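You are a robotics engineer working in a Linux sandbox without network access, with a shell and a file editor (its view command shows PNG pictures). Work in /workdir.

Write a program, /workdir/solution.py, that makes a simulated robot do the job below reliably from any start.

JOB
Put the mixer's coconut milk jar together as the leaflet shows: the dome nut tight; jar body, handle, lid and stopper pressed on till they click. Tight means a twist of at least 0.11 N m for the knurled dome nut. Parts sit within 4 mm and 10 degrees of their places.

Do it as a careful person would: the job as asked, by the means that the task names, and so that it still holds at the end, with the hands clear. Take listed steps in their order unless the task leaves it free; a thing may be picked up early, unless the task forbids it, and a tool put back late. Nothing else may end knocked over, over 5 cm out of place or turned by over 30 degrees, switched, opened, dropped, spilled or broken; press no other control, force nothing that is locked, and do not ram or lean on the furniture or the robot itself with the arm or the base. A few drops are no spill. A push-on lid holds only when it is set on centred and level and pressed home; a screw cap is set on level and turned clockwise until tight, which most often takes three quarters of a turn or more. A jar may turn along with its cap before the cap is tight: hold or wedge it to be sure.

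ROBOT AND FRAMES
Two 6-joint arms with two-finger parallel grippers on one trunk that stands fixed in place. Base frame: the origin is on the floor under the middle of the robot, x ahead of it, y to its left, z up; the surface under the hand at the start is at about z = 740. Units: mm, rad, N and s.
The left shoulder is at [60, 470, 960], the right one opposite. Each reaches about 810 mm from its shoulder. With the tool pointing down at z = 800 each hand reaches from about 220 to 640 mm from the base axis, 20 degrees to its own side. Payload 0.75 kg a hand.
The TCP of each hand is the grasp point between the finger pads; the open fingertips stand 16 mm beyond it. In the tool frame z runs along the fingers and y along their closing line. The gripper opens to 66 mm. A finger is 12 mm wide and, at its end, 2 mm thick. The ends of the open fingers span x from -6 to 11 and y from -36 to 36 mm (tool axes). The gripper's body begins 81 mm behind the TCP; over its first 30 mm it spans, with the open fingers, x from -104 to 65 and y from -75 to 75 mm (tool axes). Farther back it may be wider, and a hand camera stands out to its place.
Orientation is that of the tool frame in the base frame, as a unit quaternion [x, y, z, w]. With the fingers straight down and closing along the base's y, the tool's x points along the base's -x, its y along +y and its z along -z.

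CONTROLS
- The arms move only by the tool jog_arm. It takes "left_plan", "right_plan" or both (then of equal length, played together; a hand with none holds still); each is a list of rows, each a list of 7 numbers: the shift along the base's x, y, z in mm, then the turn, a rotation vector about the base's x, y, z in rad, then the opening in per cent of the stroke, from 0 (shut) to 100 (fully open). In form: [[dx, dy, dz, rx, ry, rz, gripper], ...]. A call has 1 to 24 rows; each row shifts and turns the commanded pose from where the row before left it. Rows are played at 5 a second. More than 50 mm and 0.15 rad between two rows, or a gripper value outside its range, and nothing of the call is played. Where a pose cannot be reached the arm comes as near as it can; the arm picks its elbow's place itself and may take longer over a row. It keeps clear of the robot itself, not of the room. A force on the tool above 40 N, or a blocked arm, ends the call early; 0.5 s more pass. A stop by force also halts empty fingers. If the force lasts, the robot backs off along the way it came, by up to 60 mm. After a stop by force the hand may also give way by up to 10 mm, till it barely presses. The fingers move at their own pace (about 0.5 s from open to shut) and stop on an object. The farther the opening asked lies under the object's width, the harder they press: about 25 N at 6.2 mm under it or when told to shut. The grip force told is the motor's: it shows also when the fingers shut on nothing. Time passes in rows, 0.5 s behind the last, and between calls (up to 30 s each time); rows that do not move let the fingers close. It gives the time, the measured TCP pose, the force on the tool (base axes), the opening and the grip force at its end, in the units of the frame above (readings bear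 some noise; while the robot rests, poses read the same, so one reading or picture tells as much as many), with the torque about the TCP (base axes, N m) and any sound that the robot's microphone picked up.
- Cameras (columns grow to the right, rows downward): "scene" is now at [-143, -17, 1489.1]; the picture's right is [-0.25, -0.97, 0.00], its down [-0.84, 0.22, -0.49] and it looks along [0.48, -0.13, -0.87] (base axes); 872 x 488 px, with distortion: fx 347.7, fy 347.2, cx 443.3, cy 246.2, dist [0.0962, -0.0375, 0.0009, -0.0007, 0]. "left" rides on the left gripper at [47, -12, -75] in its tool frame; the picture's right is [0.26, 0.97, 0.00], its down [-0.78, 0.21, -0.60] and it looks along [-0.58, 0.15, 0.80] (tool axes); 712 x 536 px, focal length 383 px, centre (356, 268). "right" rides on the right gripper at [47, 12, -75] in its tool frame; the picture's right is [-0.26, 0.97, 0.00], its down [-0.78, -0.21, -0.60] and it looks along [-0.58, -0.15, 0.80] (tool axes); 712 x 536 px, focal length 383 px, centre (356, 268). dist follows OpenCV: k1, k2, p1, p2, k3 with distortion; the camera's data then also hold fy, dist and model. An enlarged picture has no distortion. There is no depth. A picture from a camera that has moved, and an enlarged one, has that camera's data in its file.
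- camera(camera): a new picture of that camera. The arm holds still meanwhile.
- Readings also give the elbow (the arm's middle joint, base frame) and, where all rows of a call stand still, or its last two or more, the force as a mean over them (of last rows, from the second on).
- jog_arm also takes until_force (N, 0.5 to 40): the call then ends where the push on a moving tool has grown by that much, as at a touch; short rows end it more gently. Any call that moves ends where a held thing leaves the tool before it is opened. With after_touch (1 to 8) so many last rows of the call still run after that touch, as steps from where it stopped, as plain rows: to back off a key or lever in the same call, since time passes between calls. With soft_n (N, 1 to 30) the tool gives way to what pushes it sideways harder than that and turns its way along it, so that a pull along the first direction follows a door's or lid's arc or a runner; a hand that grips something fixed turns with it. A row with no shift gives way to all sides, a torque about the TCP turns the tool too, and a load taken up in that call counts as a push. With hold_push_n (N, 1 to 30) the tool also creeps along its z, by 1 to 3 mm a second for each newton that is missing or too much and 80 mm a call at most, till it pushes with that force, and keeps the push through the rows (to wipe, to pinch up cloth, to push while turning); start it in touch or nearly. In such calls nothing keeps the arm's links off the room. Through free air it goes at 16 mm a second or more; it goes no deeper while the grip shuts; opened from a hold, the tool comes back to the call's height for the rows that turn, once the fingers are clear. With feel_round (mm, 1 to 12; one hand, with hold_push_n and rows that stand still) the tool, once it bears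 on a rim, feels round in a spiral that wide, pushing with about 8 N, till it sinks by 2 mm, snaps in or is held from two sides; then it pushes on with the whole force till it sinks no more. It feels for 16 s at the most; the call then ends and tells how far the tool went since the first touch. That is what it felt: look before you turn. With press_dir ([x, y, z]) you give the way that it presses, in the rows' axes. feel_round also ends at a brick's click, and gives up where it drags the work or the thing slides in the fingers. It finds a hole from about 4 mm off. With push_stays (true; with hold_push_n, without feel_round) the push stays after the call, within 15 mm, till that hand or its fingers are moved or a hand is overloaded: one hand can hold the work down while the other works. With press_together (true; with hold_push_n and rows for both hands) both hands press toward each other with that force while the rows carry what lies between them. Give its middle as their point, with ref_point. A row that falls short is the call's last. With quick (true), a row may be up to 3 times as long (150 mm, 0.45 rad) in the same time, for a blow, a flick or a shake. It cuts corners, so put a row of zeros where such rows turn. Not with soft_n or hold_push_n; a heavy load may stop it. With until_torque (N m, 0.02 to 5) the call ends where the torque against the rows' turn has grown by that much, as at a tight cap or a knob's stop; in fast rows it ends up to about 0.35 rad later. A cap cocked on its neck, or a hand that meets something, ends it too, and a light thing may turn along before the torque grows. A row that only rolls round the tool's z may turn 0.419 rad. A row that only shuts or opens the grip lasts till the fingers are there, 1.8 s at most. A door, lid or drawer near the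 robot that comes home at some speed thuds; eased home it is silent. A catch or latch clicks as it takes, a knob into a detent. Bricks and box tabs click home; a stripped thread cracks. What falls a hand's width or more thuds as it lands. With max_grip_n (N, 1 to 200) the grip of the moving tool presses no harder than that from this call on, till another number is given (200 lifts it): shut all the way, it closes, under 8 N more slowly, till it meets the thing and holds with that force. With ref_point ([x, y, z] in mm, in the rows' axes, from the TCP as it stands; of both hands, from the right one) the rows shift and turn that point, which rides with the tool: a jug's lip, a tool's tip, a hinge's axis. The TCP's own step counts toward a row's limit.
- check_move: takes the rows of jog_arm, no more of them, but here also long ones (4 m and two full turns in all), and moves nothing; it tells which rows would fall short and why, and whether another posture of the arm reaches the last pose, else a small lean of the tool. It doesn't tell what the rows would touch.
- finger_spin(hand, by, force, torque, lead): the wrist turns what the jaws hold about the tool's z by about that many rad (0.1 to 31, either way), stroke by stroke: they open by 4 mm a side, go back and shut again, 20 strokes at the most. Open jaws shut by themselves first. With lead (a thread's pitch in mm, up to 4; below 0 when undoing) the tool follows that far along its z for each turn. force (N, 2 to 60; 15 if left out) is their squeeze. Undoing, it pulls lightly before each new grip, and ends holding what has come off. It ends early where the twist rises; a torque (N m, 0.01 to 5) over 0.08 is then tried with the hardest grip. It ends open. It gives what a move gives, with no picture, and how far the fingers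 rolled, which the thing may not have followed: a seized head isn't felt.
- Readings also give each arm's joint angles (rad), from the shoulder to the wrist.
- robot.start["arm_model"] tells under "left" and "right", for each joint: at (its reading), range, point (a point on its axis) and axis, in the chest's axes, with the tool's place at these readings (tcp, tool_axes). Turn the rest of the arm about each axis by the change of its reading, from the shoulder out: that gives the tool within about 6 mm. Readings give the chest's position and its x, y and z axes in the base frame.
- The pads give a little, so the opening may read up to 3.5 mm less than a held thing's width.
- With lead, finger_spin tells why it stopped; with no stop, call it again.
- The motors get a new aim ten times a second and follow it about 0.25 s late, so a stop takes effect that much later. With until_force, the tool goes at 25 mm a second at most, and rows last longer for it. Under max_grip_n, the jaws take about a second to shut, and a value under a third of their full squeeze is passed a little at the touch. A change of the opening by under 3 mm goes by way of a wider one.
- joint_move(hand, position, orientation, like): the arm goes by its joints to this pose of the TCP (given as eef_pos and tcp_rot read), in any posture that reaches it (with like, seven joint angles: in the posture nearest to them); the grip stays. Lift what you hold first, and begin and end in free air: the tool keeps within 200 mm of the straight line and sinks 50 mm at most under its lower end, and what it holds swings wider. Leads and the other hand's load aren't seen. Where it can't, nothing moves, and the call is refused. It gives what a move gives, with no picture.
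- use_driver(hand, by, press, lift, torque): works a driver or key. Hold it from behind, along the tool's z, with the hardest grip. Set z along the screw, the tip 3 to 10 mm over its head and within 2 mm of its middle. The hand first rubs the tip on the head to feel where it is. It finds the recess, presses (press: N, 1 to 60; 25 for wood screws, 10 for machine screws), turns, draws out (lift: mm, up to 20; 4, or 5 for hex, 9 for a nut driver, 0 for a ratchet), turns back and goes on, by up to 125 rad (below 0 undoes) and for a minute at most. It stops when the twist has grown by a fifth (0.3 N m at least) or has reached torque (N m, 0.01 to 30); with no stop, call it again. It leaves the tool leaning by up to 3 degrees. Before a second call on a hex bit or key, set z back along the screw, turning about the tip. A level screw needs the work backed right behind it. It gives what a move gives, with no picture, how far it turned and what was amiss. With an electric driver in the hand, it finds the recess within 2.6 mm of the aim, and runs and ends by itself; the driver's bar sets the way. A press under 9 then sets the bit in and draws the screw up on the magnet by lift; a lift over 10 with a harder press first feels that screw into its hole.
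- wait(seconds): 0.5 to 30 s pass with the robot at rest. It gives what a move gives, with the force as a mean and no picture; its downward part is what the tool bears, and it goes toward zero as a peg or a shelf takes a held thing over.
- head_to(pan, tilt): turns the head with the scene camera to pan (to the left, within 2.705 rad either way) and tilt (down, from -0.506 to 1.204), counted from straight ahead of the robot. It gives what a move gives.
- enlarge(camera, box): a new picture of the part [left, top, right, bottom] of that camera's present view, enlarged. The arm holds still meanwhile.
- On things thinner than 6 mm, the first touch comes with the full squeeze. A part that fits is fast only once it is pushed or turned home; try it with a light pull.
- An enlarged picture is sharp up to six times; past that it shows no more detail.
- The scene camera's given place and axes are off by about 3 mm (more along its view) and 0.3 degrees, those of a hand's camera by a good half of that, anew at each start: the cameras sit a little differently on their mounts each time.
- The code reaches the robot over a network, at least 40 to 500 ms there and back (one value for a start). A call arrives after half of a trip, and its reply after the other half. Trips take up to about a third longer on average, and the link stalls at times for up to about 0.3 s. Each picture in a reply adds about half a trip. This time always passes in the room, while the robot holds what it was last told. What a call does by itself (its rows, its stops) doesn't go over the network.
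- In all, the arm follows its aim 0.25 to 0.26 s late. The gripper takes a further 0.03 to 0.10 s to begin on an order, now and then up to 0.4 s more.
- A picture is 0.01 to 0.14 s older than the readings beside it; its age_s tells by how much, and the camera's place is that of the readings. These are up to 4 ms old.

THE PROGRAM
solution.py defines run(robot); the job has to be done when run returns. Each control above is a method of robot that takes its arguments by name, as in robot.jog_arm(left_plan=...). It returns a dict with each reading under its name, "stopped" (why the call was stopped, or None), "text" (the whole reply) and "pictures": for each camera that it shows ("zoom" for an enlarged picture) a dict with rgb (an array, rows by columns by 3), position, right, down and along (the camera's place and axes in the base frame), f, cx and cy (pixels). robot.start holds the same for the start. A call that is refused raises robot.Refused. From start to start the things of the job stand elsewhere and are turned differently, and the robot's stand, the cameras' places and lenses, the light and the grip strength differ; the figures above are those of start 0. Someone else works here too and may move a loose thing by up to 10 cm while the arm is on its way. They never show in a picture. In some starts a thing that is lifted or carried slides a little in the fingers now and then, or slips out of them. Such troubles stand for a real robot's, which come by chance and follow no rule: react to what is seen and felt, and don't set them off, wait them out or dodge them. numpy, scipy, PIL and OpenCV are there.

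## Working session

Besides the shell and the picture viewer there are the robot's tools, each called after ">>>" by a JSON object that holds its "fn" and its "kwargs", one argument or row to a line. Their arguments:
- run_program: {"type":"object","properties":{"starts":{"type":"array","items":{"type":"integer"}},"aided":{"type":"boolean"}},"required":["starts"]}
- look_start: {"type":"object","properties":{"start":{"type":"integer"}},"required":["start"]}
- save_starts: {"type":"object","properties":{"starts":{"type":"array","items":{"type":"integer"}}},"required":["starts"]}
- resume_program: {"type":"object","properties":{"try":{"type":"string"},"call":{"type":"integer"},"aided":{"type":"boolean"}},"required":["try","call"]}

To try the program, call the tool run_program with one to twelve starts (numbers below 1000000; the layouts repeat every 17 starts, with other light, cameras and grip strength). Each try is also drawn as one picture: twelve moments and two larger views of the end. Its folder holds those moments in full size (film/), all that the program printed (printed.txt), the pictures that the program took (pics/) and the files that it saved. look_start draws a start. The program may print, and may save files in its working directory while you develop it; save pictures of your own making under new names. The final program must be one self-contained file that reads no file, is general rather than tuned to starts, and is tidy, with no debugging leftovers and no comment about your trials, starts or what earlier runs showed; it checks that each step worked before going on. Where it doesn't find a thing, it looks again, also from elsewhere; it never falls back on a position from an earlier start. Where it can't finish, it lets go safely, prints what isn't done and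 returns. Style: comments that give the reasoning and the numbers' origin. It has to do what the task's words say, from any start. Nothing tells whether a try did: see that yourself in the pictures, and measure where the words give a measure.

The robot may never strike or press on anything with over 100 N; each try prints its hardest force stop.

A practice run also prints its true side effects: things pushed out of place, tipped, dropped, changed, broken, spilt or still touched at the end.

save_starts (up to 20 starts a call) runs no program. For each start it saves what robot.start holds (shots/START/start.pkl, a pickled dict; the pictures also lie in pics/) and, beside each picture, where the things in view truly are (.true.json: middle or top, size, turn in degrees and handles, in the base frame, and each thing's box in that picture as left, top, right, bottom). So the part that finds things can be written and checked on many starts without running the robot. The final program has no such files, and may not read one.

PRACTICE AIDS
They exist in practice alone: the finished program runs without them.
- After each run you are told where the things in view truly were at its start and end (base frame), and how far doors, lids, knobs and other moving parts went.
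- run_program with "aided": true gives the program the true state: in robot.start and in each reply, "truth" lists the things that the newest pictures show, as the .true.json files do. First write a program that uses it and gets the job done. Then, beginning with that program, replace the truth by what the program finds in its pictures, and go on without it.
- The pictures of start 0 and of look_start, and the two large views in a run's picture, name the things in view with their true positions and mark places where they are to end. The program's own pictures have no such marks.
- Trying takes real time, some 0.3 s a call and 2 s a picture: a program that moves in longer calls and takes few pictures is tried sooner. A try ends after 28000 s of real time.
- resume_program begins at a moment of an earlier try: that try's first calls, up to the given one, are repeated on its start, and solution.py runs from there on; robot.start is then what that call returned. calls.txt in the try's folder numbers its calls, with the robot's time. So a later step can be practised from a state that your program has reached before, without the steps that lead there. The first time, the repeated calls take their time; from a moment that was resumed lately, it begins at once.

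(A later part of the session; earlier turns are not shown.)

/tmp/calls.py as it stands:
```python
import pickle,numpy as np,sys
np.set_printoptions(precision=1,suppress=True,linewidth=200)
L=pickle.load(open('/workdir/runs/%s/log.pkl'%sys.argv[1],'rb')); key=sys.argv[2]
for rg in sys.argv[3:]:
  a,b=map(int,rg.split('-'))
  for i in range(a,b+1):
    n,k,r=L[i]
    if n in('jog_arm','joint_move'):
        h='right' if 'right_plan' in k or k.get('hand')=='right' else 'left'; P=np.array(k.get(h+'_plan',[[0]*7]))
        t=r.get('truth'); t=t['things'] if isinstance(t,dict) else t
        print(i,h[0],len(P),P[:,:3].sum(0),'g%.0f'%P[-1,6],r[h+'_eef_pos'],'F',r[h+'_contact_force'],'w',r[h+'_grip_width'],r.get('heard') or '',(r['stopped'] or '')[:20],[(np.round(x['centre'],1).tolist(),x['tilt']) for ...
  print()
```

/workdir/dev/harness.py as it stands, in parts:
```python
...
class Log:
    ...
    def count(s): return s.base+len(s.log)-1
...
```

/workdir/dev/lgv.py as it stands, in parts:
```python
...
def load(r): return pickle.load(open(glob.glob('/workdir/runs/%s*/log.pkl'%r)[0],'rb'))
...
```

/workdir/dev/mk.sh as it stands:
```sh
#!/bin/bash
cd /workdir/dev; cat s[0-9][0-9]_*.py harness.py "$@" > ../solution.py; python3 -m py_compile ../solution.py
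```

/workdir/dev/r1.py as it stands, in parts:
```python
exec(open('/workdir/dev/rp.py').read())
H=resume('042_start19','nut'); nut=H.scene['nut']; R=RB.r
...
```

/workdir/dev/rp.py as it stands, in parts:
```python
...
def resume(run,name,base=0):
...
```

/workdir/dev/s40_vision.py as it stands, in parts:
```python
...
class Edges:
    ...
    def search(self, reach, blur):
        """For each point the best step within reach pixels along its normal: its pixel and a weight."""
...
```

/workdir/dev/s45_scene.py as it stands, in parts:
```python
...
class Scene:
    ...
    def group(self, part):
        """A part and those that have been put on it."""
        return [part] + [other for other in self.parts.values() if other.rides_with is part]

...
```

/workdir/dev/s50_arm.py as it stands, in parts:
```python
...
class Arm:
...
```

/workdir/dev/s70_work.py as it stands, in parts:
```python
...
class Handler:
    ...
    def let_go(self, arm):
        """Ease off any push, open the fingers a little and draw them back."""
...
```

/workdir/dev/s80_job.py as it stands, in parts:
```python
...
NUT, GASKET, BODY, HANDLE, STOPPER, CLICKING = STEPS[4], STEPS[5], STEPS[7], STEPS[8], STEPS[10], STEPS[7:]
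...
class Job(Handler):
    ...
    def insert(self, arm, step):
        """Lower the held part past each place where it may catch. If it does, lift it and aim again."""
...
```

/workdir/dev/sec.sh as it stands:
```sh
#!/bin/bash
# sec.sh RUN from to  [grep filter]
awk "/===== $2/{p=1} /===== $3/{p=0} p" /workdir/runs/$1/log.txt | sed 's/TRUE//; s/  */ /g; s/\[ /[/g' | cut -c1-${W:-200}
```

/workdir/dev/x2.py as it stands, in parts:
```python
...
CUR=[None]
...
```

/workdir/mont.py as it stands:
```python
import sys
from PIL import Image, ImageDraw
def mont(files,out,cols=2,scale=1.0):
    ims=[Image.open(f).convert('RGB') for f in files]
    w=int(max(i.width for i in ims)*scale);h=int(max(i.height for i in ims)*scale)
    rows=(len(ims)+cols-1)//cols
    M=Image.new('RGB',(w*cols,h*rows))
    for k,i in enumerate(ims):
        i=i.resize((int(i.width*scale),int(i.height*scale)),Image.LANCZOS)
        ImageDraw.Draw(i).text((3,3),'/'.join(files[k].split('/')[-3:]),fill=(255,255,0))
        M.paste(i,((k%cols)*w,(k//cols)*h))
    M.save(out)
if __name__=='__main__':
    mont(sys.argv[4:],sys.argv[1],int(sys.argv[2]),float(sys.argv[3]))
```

```bash
cd /workdir; python3 /tmp/calls.py 056_start96 handle 578-590; python3 /tmp/calls.py 056_start100 handle 689-700; rm -f /tmp/m.png; python3 mont.py /tmp/m.png 1 0.62 runs/056_start96/look138.jpg runs/056_start96/look139.jpg runs/056_start100/look159.jpg runs/056_start100/look160.jpg
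```

```text
578 l 1 [2.7 0.5 7.4] g75 [457.8, 4.5, 760.6] F [-1.1, 1.1, -0.1] w 50.1   [([425.0, 7.0, 753.0], 84)]
579 l 1 [ 0.   0.2 -0.1] g0 [458.6, 3.8, 761.1] F [0.0, -0.7, -0.6] w 30.9   [([426.0, 7.0, 754.0], 84)]
580 l 2 [ 0.1  0.2 33.5] g0 [458.9, 3.6, 785.9] F [7.5, -7.7, -3.9] w 30.9   [([427.0, 7.0, 778.0], 83)]
584 l 13 [ 87.6 193.8  -9.6] g0 [548.0, 180.6, 815.3] F [-4.9, -1.8, 15.3] w 13.0   [([513.0, 187.0, 778.0], 91)]
588 l 18 [-212.8  270.4  263.6] g0 [338.6, 459.2, 1061.8] F [4.2, -0.7, 1.7] w 12.9   [([305.0, 424.0, 1040.0], 92)]

690 r 6 [ -2.5   0.2 -26.1] g0 [484.4, -248.1, 896.3] F [0.6, 1.0, 10.9] w 18.8   [([484.0, -261.0, 851.0], 1)]
691 r 1 [ 5.   0.3 13.6] g0 [484.2, -248.2, 896.5] F [-4.6, -2.6, -2.7] w 18.8   [([484.0, -262.0, 851.0], 1)]
695 r 3 [ -3.9  -1.8 -22.6] g0 [486.5, -248.5, 896.2] F [-3.2, -2.0, 18.9] w 18.8   [([487.0, -261.0, 851.0], 1)]
696 r 1 [ 6.   1.4 22.6] g0 [487.3, -247.9, 898.0] F [-5.6, -2.9, -1.8] w 18.8   [([488.0, -261.0, 853.0], 1)]
697 r 1 [0.7 0.6 1.9] g0 [488.7, -247.2, 900.8] F [-6.3, -3.0, -1.4] w 18.8   [([489.0, -260.0, 855.0], 1)]
698 r 1 [1.3 0.7 2.9] g42 [490.0, -246.4, 903.8] F [-3.5, -1.9, 0.1] w 27.9   [([490.0, -248.0, 844.0], 50)]
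699 r 2 [ 3.3 -1.9 42.9] g42 [493.0, -246.5, 936.9] F [0.2, 0.3, -4.1] w 27.9   [([490.0, -248.0, 844.0], 50)]
700 r 2 [-1.5  1.6 41.9] g42 [493.2, -246.5, 979.0] F [0.2, -0.9, -3.9] w 27.9   [([490.0, -248.0, 844.0], 50)]
```

View /tmp/m.png

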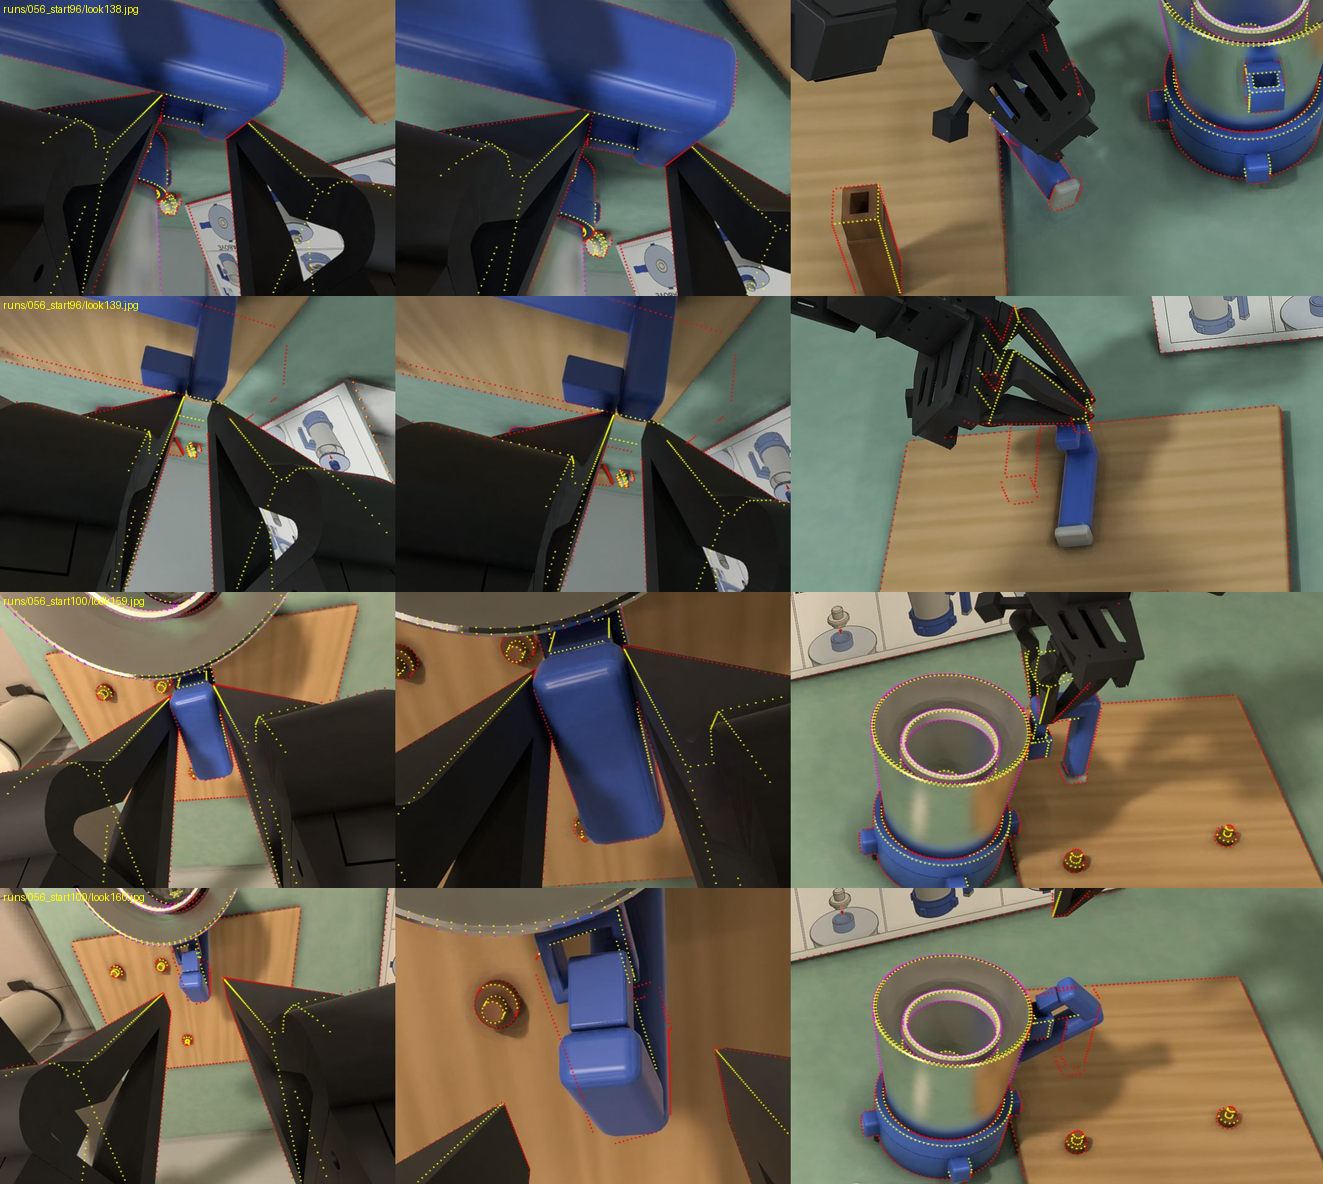

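```bash
cd /workdir; cat > /tmp/r100.py <<'E'
exec(open('/workdir/dev/rp.py').read())
H=resume('056_start100','in_hand'); CUR[0]=HANDLE
arm=[a for a in H.arms if a.hold][0]
o=Arm.follow
f=lambda v:' '.join('%4.0f'%(1000*x) for x in v)
def fo(a,path,free=True,**k):
    q0=a.q; b=a.bias.copy(); o(a,path,free,**k); print(RB.count(),int(free),len(path),'want',f(path[-1]-q0),'| got',f(a.q-q0),'| bias',f(b),'F%.0f'%a.force[2])
Arm.follow=fo
try: H.insert(arm,HANDLE); H.let_go(arm)
except Exception as e: print(repr(e))
E
OMP_NUM_THREADS=1 python3 /tmp/r100.py
```

```text
612 1 3 want  -12   33   48    9  -68  -19 | got   -9   31   52    9  -73  -15 | bias   -3    1  -14   -3    2    3 F1
616 1 1 want    0    0    0   -6   -3    2 | got   -1    2    0   -9   -4    7 | bias   -5    2  -16   -3    5    1 F-3
617 1 1 want    0    0    0    4   -1   -6 | got   -1   -1   -0    5    0   -9 | bias   -5    2  -16   -2    5   -1 F-2
621 1 1 want    0    0    0    1    2    6 | got    0    0   -4    0    4   12 | bias   -5    2  -16   -2    5    1 F-2
622 1 1 want    0    0    0    0    3   -6 | got    0    0   -4    0    7   -5 | bias   -5    2  -16   -2    4   -2 F-3
623 1 1 want    0    0    0   -0    2   -0 | got    0    1   -2    0    2    0 | bias   -5    2  -16   -2    2   -3 F-2
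624 1 1 want    0    0    0   -1    2    0 | got   -0   -0   -0    0    0    0 | bias   -5    2  -16   -2    2   -3 F-2
628 0 5 want   -4   24   10    9  -22  -10 | got   -2   20   -1    5  -13   -5 | bias   -5    2  -16   -2    3   -3 F6
629 0 1 want    0    0    0    0    0    0 | got   -1   -0   -1    0    0   -2 | bias   -5    2  -16   -2    3   -3 F-2
633 1 1 want   -1  -15   -1    2   17  -11 | got   -1  -15  -12    0   25  -12 | bias   -5    2  -16   -2    3   -3 F-3
637 1 1 want    0    0    0    4    8   11 | got   -2   -4   -2    4    7    8 | bias   -5    2  -16   -1   -1   -2 F-2
638 1 1 want    0    0    0    4    5    0 | got   -0   -1   -5    0    7    2 | bias   -5    2  -16   -1   -1   -1 F-2
639 1 1 want   -0    8    3    4   -1   -2 | got   -0    8    1    7  -11    0 | bias   -5    2  -16    1   -2   -1 F1
640 1 1 want    0    0    0   -3   13   -2 | got   -0    2    0   -5    9   -2 | bias   -5    3  -15   -1   -2   -2 F-3
644 0 6 want    3   13   34   -5  -53   -0 | got    2   14   11   -7  -38    0 | bias   -5    3  -15    1    0   -2 F12
645 0 1 want    0    0    0    0    0    0 | got    0   -3   -6    0    3    0 | bias   -5    3  -15    1    0   -2 F-1
649 1 1 want   -1  -19   19    2    7   -2 | got    1  -17   11    3    5    0 | bias   -5    3  -15    1    0   -2 F-2
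653 1 1 want    0    0    0   -6    4   -3 | got   -1   -1   -3   -5   11   -3 | bias   -5    1  -11   -0    1   -3 F-1
654 1 1 want    0    0    0    1   -2   -1 | got    0   -1   -4    0   -7    0 | bias   -5    1  -11   -0   -2   -3 F-0
655 1 1 want   -1    6    0    2    9   -2 | got   -1    5   -1    5    9   -3 | bias   -5    1  -11   -0    0   -3 F-1
656 1 1 want    0    0    0   -3    1    1 | got    0   -0   -2   -3   -4    1 | bias   -5    2  -11   -2    0   -2 F-1
660 1 1 want    0    0    0    1   11    9 | got    0   -0    0    1    7    9 | bias   -5    2  -11   -2    0   -2 F-2
661 1 1 want    0    0    0   -1    4    1 | got   -0    0   -3   -5    9    0 | bias   -5    2  -11   -2    2   -2 F-1
662 1 1 want    0    0    0    5   -1    0 | got    0   -1   -1    4    0    0 | bias   -5    2  -11   -2   -0   -2 F-2
663 1 1 want    0    0    0    1    1    1 | got   -0   -0   -0    0    0    0 | bias   -5    2  -11   -1   -0   -2 F-3
667 0 6 want   -0   18   29    2  -46   -9 | got   -0   16   16   -2  -35   -5 | bias   -5    2  -11   -1   -0   -2 F9
668 0 1 want    0    0    0    0    0    0 | got   -0   -0   -4    0    3    0 | bias   -5    2  -11   -1   -0   -2 F-2
672 1 1 want   -3  -15   -0    4   15  -29 | got   -2  -14   -3    5   16  -28 | bias   -5    2  -11   -1   -0   -2 F-4
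676 1 1 want    0    0    0   -1    3   10 | got   -2   -3   -0   -3    4   12 | bias   -5    1  -11   -2   -1   -3 F-2
677 1 1 want    0    0    0    7    1   -6 | got    0    0   -1    5    0   -7 | bias   -5    1  -11   -2   -1   -4 F-2
678 1 1 want    0    0    0    2    2    2 | got    0    0   -0    0    1    5 | bias   -5    1  -11   -1   -1   -3 F-2
679 1 1 want    0    0    0    1    1   -3 | got   -0   -1   -2    0    4   -3 | bias   -5    1  -11    0   -1   -5 F-2
683 1 1 want    0    0    0    1    1   -2 | got    0    0   -2    0    3    0 | bias   -5    1  -11    0   -2   -5 F-2
684 1 1 want    0    0    0    1    1   -2 | got   -0    0   -1    0    0    0 | bias   -5    1  -11    1   -2   -6 F-2
685 1 1 want    0    0    0    1    2   -2 | got    0    0   -0    0    0    0 | bias   -5    1  -11    1   -2   -7 F-2
686 1 1 want    0    0    0    1    3   -2 | got   -0   -0   -0    0    0    0 | bias   -5    1  -11    2   -1   -8 F-2
690 0 6 want    3   20   25   -5  -41    0 | got    1   18   13   -2  -31   -4 | bias   -5    1  -11    2    0   -9 F11
691 0 1 want    0    0    0    0    0    0 | got    1   -0   -1   -2    2    0 | bias   -5    1  -11    2    0   -9 F-3
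695 0 3 want    0   10   30   -0  -42   -5 | got   -3   -6   12    0  -25  -12 | bias   -5    1  -11    2    0   -9 F19
696 0 1 want    0    0    0    0    0    0 | got   -0    0   -7    2    5    0 | bias   -5    1  -11    2    0   -9 F-2
697 0 1 want    0    0    0    0    0    0 | got   -0    1  -12    0    9    0 | bias   -5    1  -11    2    0   -9 F-1
699 1 2 want   -2  -29  -55   -1   84    1 | got   -4  -27  -70    2   89    0 | bias   -5    1  -11    2    0   -9 F-4
700 1 2 want    0  -23  -98   -1  120    7 | got    0  -25 -101   -2  123    4 | bias   -4   -0   -4    2   -2   -9 F-4
```

```bash
cd /workdir; python3 - <<'E'
import glob,re,collections,numpy as np
S=collections.defaultdict(list); N=collections.defaultdict(list); Hs=[]
for f in sorted(glob.glob('runs/05[456]_*/log.txt')):
    L=open(f).read().split('\n'); step=None; ins=None
    for i,l in enumerate(L):
        if l.startswith('====='): step=l.split()[1][:6]
        if l.startswith(' INSERT'): ins=[]
        m=re.search(r'off \[([^\]]*)\]',l)
        if m and ins is not None: ins.append([float(x) for x in m.group(1).split()])
        if l.startswith((' MISFIT','SETBACK','  roll','  press')) and ins is not None:
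            N[step].append(len(ins))
            if step=='handle': Hs.append((f[5:17],[x[2] for x in ins]))
            ins=None
        if l.startswith(' MISFIT') and L[i+1].startswith(' DONE'):
            for j in (1,2):
                m=re.search(r'\| '+step+r'\s*(\d\.\d\d)/',L[i-j])
                if m: S[step].append(float(m.group(1))); break
for k in S: print(k,'share',sorted(S[k])[:6],np.median(S[k]),'looks',sorted(N[k]))
for h in Hs: print(*h)
E
```

```text
bush share [0.36, 0.58, 0.6, 0.61, 0.62, 0.63] 0.67 looks [5, 6, 6, 6, 6, 6, 7, 7, 7, 7, 7, 7, 7, 7, 7, 7, 7, 7, 7, 8, 8, 8, 8, 8, 8, 8, 8, 8, 8, 9, 9, 9, 9, 9, 9]
four-a share [0.59, 0.63, 0.64, 0.64, 0.64, 0.65] 0.71 looks [6, 6, 7, 7, 7, 7, 7, 7, 7, 7, 7, 7, 7, 7, 7, 7, 8, 8, 8, 8, 8, 8, 8, 8, 8, 8, 8, 8, 8, 8, 9, 9, 9, 9, 11]
spacer share [0.86, 0.87, 0.87, 0.88, 0.88, 0.89] 0.92 looks [2, 5, 5, 6, 6, 6, 6, 6, 7, 7, 7, 7, 7, 7, 7, 7, 7, 7, 8, 8, 8, 8, 8, 8, 8, 8, 8, 8, 8, 9, 9, 9, 9, 9, 10]
two-ar share [0.4, 0.63, 0.68, 0.69, 0.7, 0.7] 0.76 looks [5, 5, 6, 6, 6, 6, 6, 6, 7, 7, 7, 7, 7, 7, 7, 7, 7, 7, 7, 7, 7, 8, 8, 8, 8, 8, 8, 9, 9, 9, 9, 9, 9]
nut share [0.47, 0.48, 0.48, 0.5, 0.5, 0.5] 0.53 looks [3, 3, 3, 3, 3, 3, 3, 3, 4, 4, 4, 4, 5, 5, 5, 5, 5, 5, 5, 5, 5, 5, 5, 5, 5, 5, 5, 5, 5, 5, 6, 13]
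gasket share [0.36, 0.5, 0.91, 0.91, 0.91, 0.94] 0.94 looks [4, 4, 4, 4, 5, 5, 5, 5, 5, 5, 5, 5, 6, 6, 6, 6, 6, 6, 6, 6, 6, 6, 6, 6, 8, 8, 8, 9, 10, 14, 16]
sleeve share [0.59, 0.67, 0.69, 0.69, 0.7, 0.7] 0.74 looks [6, 6, 6, 6, 7, 7, 7, 7, 7, 7, 7, 7, 8, 8, 8, 8, 8, 8, 8, 8, 9, 9, 9, 9, 9, 9, 9, 9, 10, 11, 13, 14, 16]
body share [0.64, 0.68, 0.69, 0.7, 0.72, 0.72] 0.76 looks [2, 5, 5, 6, 6, 6, 6, 6, 6, 6, 6, 7, 7, 7, 7, 7, 7, 7, 8, 8, 8, 8, 8, 8, 8, 8, 8, 8, 8, 8, 9, 10]
handle share [0.72, 0.76, 0.8, 0.81, 0.83, 0.83] 0.91 looks [4, 5, 6, 6, 6, 6, 6, 6, 6, 6, 6, 6, 6, 6, 6, 6, 6, 6, 6, 6, 6, 6, 8, 10, 10, 10, 10, 17, 21]
lid share [0.82, 0.86, 0.9, 0.91, 0.92, 0.93] 0.94 looks [4, 4, 5, 5, 5, 5, 5, 5, 5, 5, 5, 5, 5, 6, 6, 6, 6, 6, 6, 6, 6, 6, 6, 6, 6, 9, 10, 10]
stoppe share [0.26, 0.3, 0.31, 0.33, 0.41, 0.41] 0.43 looks [4, 4, 4, 5, 5, 5, 5, 5, 6, 6, 6, 6, 6, 6, 6, 6, 6, 6, 6, 6, 6, 6, 6, 7, 10]
054_start68/ [83.4, 23.3, 22.4, 23.2, 12.7, 1.4]
054_start69/ [48.9, 22.3, 11.0, 0.7]
054_start71/ [85.3, 23.3, 22.4, 23.3, 9.2, 1.3]
054_start73/ [82.1, 22.5, 23.7, 24.0, 9.5, 3.0]
054_start74/ [50.2, 22.1, 21.3, 21.7, 9.2, 1.3]
054_start75/ [85.5, 23.0, 22.7, 23.4, 10.1, 1.3]
054_start77/ [82.3, 24.0, 23.3, 23.6, 11.1, 1.7]
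054_start80/ [84.5, 24.4, 24.6, 26.1, 10.0, 2.1]
055_start81/ [50.0, 25.6, 25.3, 25.8, 16.0, 25.0, 26.1, 26.6, 11.0, 1.7]
055_start82/ [51.8, 23.6, 23.8, 24.0, 17.4, 24.6, 25.9, 16.7, 25.3, 27.3, 28.0, 16.6, 20.6, 22.6, 23.1, 16.6, 22.9, 23.9, 24.6, 14.7, 1.9]
055_start83/ [88.3, 22.2, 21.2, 21.4, 9.8, 1.5]
055_start85/ [81.5, 23.3, 22.3, 22.9, 10.2, 1.2]
055_start86/ [50.3, 23.3, 22.2, 23.9, 15.5, 23.9, 26.3, 26.4, 10.3, 1.9]
055_start87/ [55.6, 22.9, 21.7, 11.9, 2.2]
055_start88/ [48.5, 22.1, 21.3, 21.4, 11.6, 1.5]
055_start90/ [83.1, 24.7, 23.8, 23.5, 11.2, 1.8]
055_start91/ [51.5, 21.9, 20.7, 21.1, 9.4, 1.8]
055_start92/ [83.6, 23.0, 22.7, 23.3, 9.4, 1.4]
056_start100 [53.4, 23.2, 22.6, 25.0, 16.5, 27.5, 26.9, 20.3, 24.6, 25.8, 27.6, 16.8, 24.0, 26.6, 27.6, 15.3, -1.9]
056_start101 [48.3, 22.7, 21.4, 22.1, 10.8, 1.5]
056_start102 [50.5, 23.1, 22.1, 22.8, 16.0, 26.6, 27.8, 27.7, 8.2, 0.8]
056_start103 [84.2, 22.0, 20.8, 21.3, 12.6, 1.3]
056_start104 [83.0, 25.1, 25.7, 26.6, 17.7, 26.4, 27.8, 28.4, 15.0, 1.3]
056_start93/ [48.4, 24.4, 24.2, 25.0, 8.3, 1.6]
056_start94/ [84.9, 23.0, 22.7, 23.6, 10.2, 1.5]
056_start95/ [85.6, 23.6, 23.3, 23.7, 9.4, 1.7]
056_start97/ [50.8, 23.7, 23.7, 24.8, 10.3, 1.9]
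056_start98/ [85.3, 20.7, 19.8, 20.8, 15.9, 24.1, 11.2, 2.0]
056_start99/ [85.2, 24.1, 22.2, 23.5, 10.3, -0.1]
```

```bash
cd /workdir; grep -c RAKE runs/056_*/log.txt | grep -v ':0'; for s in 101 103 104; do echo "--- $s"; grep -B3 '^SETBACK' runs/056_start$s/log.txt | sed 's/TRUE//; s/  */ /g' | cut -c1-170; done; echo --- 94; W=150 dev/sec.sh 056_start94 handle lid | grep -v '^ L' | tail -32; python3 - <<'E'
import pickle,glob
for d in sorted(glob.glob('/workdir/runs/0[45]*_*')):
    try: L=pickle.load(open(d+'/log.pkl','rb'))
    except Exception: continue
    for i,(n,k,r) in enumerate(L):
        if 'left the tool' in str(r.get('stopped')):
            h='right' if 'right_plan' in k else 'left'
            print(d[14:],i,[L[j][2].get(h+'_grip_width') for j in range(i-1,min(i+4,len(L)))])
E
```

```text
runs/056_start100/log.txt:1
runs/056_start102/log.txt:2
runs/056_start96/log.txt:2
--- 101
 PLAN nut 1.1s cost 7.0 (r 402 0>0 [ 432. -125.])
 L57 #214 r 1.1mm 0.1d | foot 0.86/213 0.9mm 0.8d | nut 0.34/266 1.2mm 0.0d 
 L58 #216 r 0.4mm 0.1d | foot 0.79/187 0.8mm 0.2d | nut 0.00/55 0.0mm 0.0d 
SETBACK #216 the nut is not where it was @ ['fit_part', 'put_on', 'fetch', 'take', 'expect']
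--
 L82 #346 r 0.3mm 0.1d | foot 0.81/81 0.6mm 0.3d | gasket 0.91/189 0.5mm 0.6d 
 L83 #349 r 0.2mm 0.0d | foot 0.96/29 0.3mm 0.1d | gasket 0.90/201 0.4mm 0.4d 
 L84 #354 r 0.0mm 0.0d | gasket 0.04/302 0.4mm 0.5d 
SETBACK #354 the gasket is not where it was @ ['fit_part', 'put_on', 'fetch', 'take', 'check_hold', 'expect']
--- 103
 INSPECT L105 #422 4s sleeve NONE -> [278. 61. 789.] y26 t90 sleeve [323, 110, 801] y-59.0 t0
 L106 #424 l 0.9mm 0.2d | foot 0.89/92 0.9mm 0.1d | sleeve 0.17/143 0.5mm 1.8d 
 INSPECT L107 #427 9s sleeve [278. 61. 790.] y32 t89 -> NONE sleeve [323, 110, 801] y-59.0 t0
SETBACK #427 the sleeve is not where it was @ ['fit_part', 'put_on', 'fetch', 'inspect']
--- 104
 PLAN stopper 3.6s cost 12.0 (r 154 30>30 [326. -45.])
 L179 #795 r 0.7mm 0.2d | stoppe 0.69/308 0.4mm 0.1d 
 L180 #797 r 0.3mm 0.1d | stoppe 0.02/101 0.6mm 0.0d 
SETBACK #797 the stopper is not where it was @ ['fit_part', 'put_on', 'fetch', 'take', 'expect']
--- 94
 press 1 [-2.1 -2.1 3.9] [274.1 -104.5 893.3] w 0.1 r body [325, -64, 831] y-139.0 t1 | handle [266, -117, 834] y-138.0 t1
 MISFIT 1.0
SETBACK #614 the handle does not click home @ ['fit_part']
RECOVER #614
SURVEY L140 #621 foot [332. -57. 779.] y41 t0; lid [341. 332. 762.] y-4 t9; stoppe [316. -185. 757.] y-0 t5; small [411. -304. 753.] y-80 t0; large [4
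===== handle #621 t880
 INSPECT L142 #626 12s foot [332. -57. 779.] y40 t0 -> [333. -57. 779.] y41 t0 r foot [333, -57, 779] y128.0 t0
 MISFIT 1.5
 MISFIT 1.4
 press 4 [-2.2 -1.1 5.9] [279.6 -101.1 893.5] w 0.0 r body [326, -64, 831] y-138.0 t0 | handle [266, -117, 835] y-138.0 t0
 press 8 [-4.4 -2.8 11.3] [280. -101.1 893.3] w 0.0 r body [326, -63, 831] y-138.0 t0 | handle [267, -117, 835] y-137.0 t0
 press 12 [-5.7 -2.6 16.7] [280.5 -100.9 893.2] w 0.0 r body [326, -63, 831] y-138.0 t0 | handle [267, -117, 835] y-137.0 t0
 press 16 [-7.2 -3.4 21.3] [280.9 -100.8 893.1] w 0.0 r body [326, -63, 830] y-138.0 t0 | handle [268, -117, 835] y-137.0 t0
 press 20 [-6.2 -1.5 26.7] [281.4 -100.9 893.1] w 0.0 r body [327, -63, 830] y-137.0 t0 | handle [268, -117, 835] y-136.0 t0
 press 24 [-7.3 0.7 32.6] [281.7 -100.8 893. ] w 0.0 r body [327, -63, 830] y-137.0 t0 | handle [269, -117, 835] y-136.0 t0
 press 1 [-1.8 -2.1 5.3] [281.1 -101. 893.4] w 0.0 r body [327, -63, 831] y-137.0 t1 | handle [269, -117, 834] y-136.0 t1
 press 4 [-2. 0.3 9.2] [281.1 -100.7 894.7] w 0.0 r body [327, -63, 830] y-137.0 t0 | handle [270, -117, 835] y-136.0 t0
 press 8 [-3.8 -0.9 13.9] [281.2 -100.9 894.4] w 0.0 r body [327, -63, 830] y-137.0 t0 | handle [270, -117, 835] y-136.0 t0
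 press 12 [-4.7 -1.3 17.9] [281.3 -101.1 894.3] w 0.0 r body [327, -63, 830] y-137.0 t0 | handle [270, -118, 835] y-136.0 t0
 press 16 [-7.8 -4.9 18.9] [281.7 -101.4 894.2] w 0.0 r body [328, -63, 830] y-136.0 t0 | handle [270, -118, 835] y-136.0 t0
 press 20 [-5.4 -0.1 28.4] [282.2 -101.7 894. ] w 0.0 r body [328, -63, 830] y-136.0 t0 | handle [271, -118, 835] y-135.0 t0
 press 24 [-7.4 -1.8 32.6] [282.5 -101.9 893.9] w 0.0 r body [328, -63, 830] y-136.0 t0 | handle [271, -118, 835] y-135.0 t0
 press 1 [-2. -3. 5.8] [281.9 -102. 894.3] w 0.0 r body [328, -63, 831] y-136.0 t1 | handle [271, -119, 834] y-135.0 t1
 press 4 [0.4 3.2 10.5] [282.6 -102.5 894.4] w 0.0 r body [328, -63, 830] y-136.0 t0 | handle [272, -118, 835] y-135.0 t0
 press 8 [-1.8 -0.9 15.1] [282.8 -102.6 894.3] w 0.0 r body [329, -63, 830] y-135.0 t0 | handle [272, -119, 835] y-135.0 t0
 press 12 [-4. -2. 18.] [283. -102.8 894.1] w 0.0 r body [329, -63, 830] y-135.0 t0 | handle [272, -119, 835] y-134.0 t0
 press 16 [-5.4 -0.7 24. ] [283.1 -102.9 893.9] w 0.0 r body [329, -63, 830] y-135.0 t0 | handle [273, -119, 835] y-134.0 t0
 press 20 [-5.5 0.4 28.3] [283.3 -103. 893.8] w 0.0 r body [329, -63, 830] y-135.0 t0 | handle [273, -119, 835] y-134.0 t0
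 press 24 [-7.4 -1.2 31.3] [283.6 -103. 893.7] w 0.0 r body [329, -63, 830] y-135.0 t0 | handle [274, -119, 835] y-134.0 t0
 press 1 [-2.6 -4.5 2.9] [283.2 -103.4 894.3] w 0.0 r body [329, -63, 831] y-134.0 t1 | handle [274, -120, 834] y-134.0 t1
 MISFIT 1.3
 DONE r body [330, -62, 830] y-134.0 t0 | handle [274, -119, 835] y-134.0 t0
048_start46 636 [None, 0.0, 0.0, 0.0, None]
049_start61 353 [None, 0.0, 0.0, 0.0, None]
050_start53 402 [None, 0.0, 0.0, 0.0, None]
050_start53 433 [None, 0.2, 0.2, 0.2, None]
050_start78 694 [None, 0.0, 0.0, 0.0, None]
054_start74 31 [None, 0.2, 0.2, 0.2, None]
054_start74 794 [None, 0.1, 0.1, 0.1, None]
054_start76 229 [None, 0.1, 0.1, 0.1, None]
055_start87 655 [None, 0.1, 0.1, 0.1, None]
056_start101 355 [None, 0.0, 0.0, 0.0, None]
```

```bash
cd /workdir; ls dev; cat mk.sh; wc -l dev/s[0-9][0-9]_*.py
```

```text
b1.py
base.py
c1.py
c2.py
cal_007_start0.pkl
cal_007_start17.pkl
crowd_handle.pkl
crowd_nut.pkl
crowd_stopper.pkl
d1.py
d2.py
d3.py
dall.sh
dbg.py
e1.py
e10.py
e11.py
e12.py
e13.py
e14.py
e15.py
e16.py
e17.py
e18.py
e19.py
e2.py
e20.py
e21.py
e22.py
e23.py
e3.py
e30.py
e4.py
e5.py
e53.py
e6.py
e7.py
e8.py
e9.py
edrop.py
efull.py
einj.py
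eshort.py
g1.py
g2.py
g3.pkl
g3.py
g4.py
gfit_shapes.py
h1.py
h2.py
h3.py
harness.py
k1.py
k2.py
k3.py
k4.py
k5.py
k6.py
k7.py
k8.py
kin0.py
lg.py
lgv.py
mk.sh
mock.py
mon.sh
n1.py
n2.py
n3.py
nuts.pkl
nutv.py
o1.txt
o2.txt
off.py
old
p1.py
p2.py
p3.py
pl.py
pl17.txt
pl20.txt
pl26.txt
plv.py
pn.py
pw.py
q1.py
q2.py
r1.py
r2.py
rp.py
s10_geom.py
s20_solids.py
s30_kin.py
s40_vision.py
s42_parts.py
s45_scene.py
s50_arm.py
s55_link.py
s60_plan.py
s70_work.py
s80_job.py
sc17.pkl
sc18.pkl
sc19.pkl
sc20.pkl
sc21.pkl
sc22.pkl
sc23.pkl
sc24.pkl
sc25.pkl
sc26.pkl
sc27.pkl
sc28.pkl
sc29.pkl
sc30.pkl
sc31.pkl
sc32.pkl
sc33.pkl
scn17.pkl
scn18.pkl
scn19.pkl
scn20.pkl
scn21.pkl
scn22.pkl
scn23.pkl
scn24.pkl
scn25.pkl
scn26.pkl
scn27.pkl
scn28.pkl
scn29.pkl
scn30.pkl
scn31.pkl
scn32.pkl
scn33.pkl
sec.sh
sfit.py
smoke.py
sub.py
sv.py
t1.py
top.py
v1.py
x0.py
x1.py
x2.py
   116 dev/s10_geom.py
   164 dev/s20_solids.py
    82 dev/s30_kin.py
   265 dev/s40_vision.py
   112 dev/s42_parts.py
   302 dev/s45_scene.py
   187 dev/s50_arm.py
    87 dev/s55_link.py
   426 dev/s60_plan.py
   373 dev/s70_work.py
   396 dev/s80_job.py
  2510 totalcat: mk.sh: No such file or directory
```

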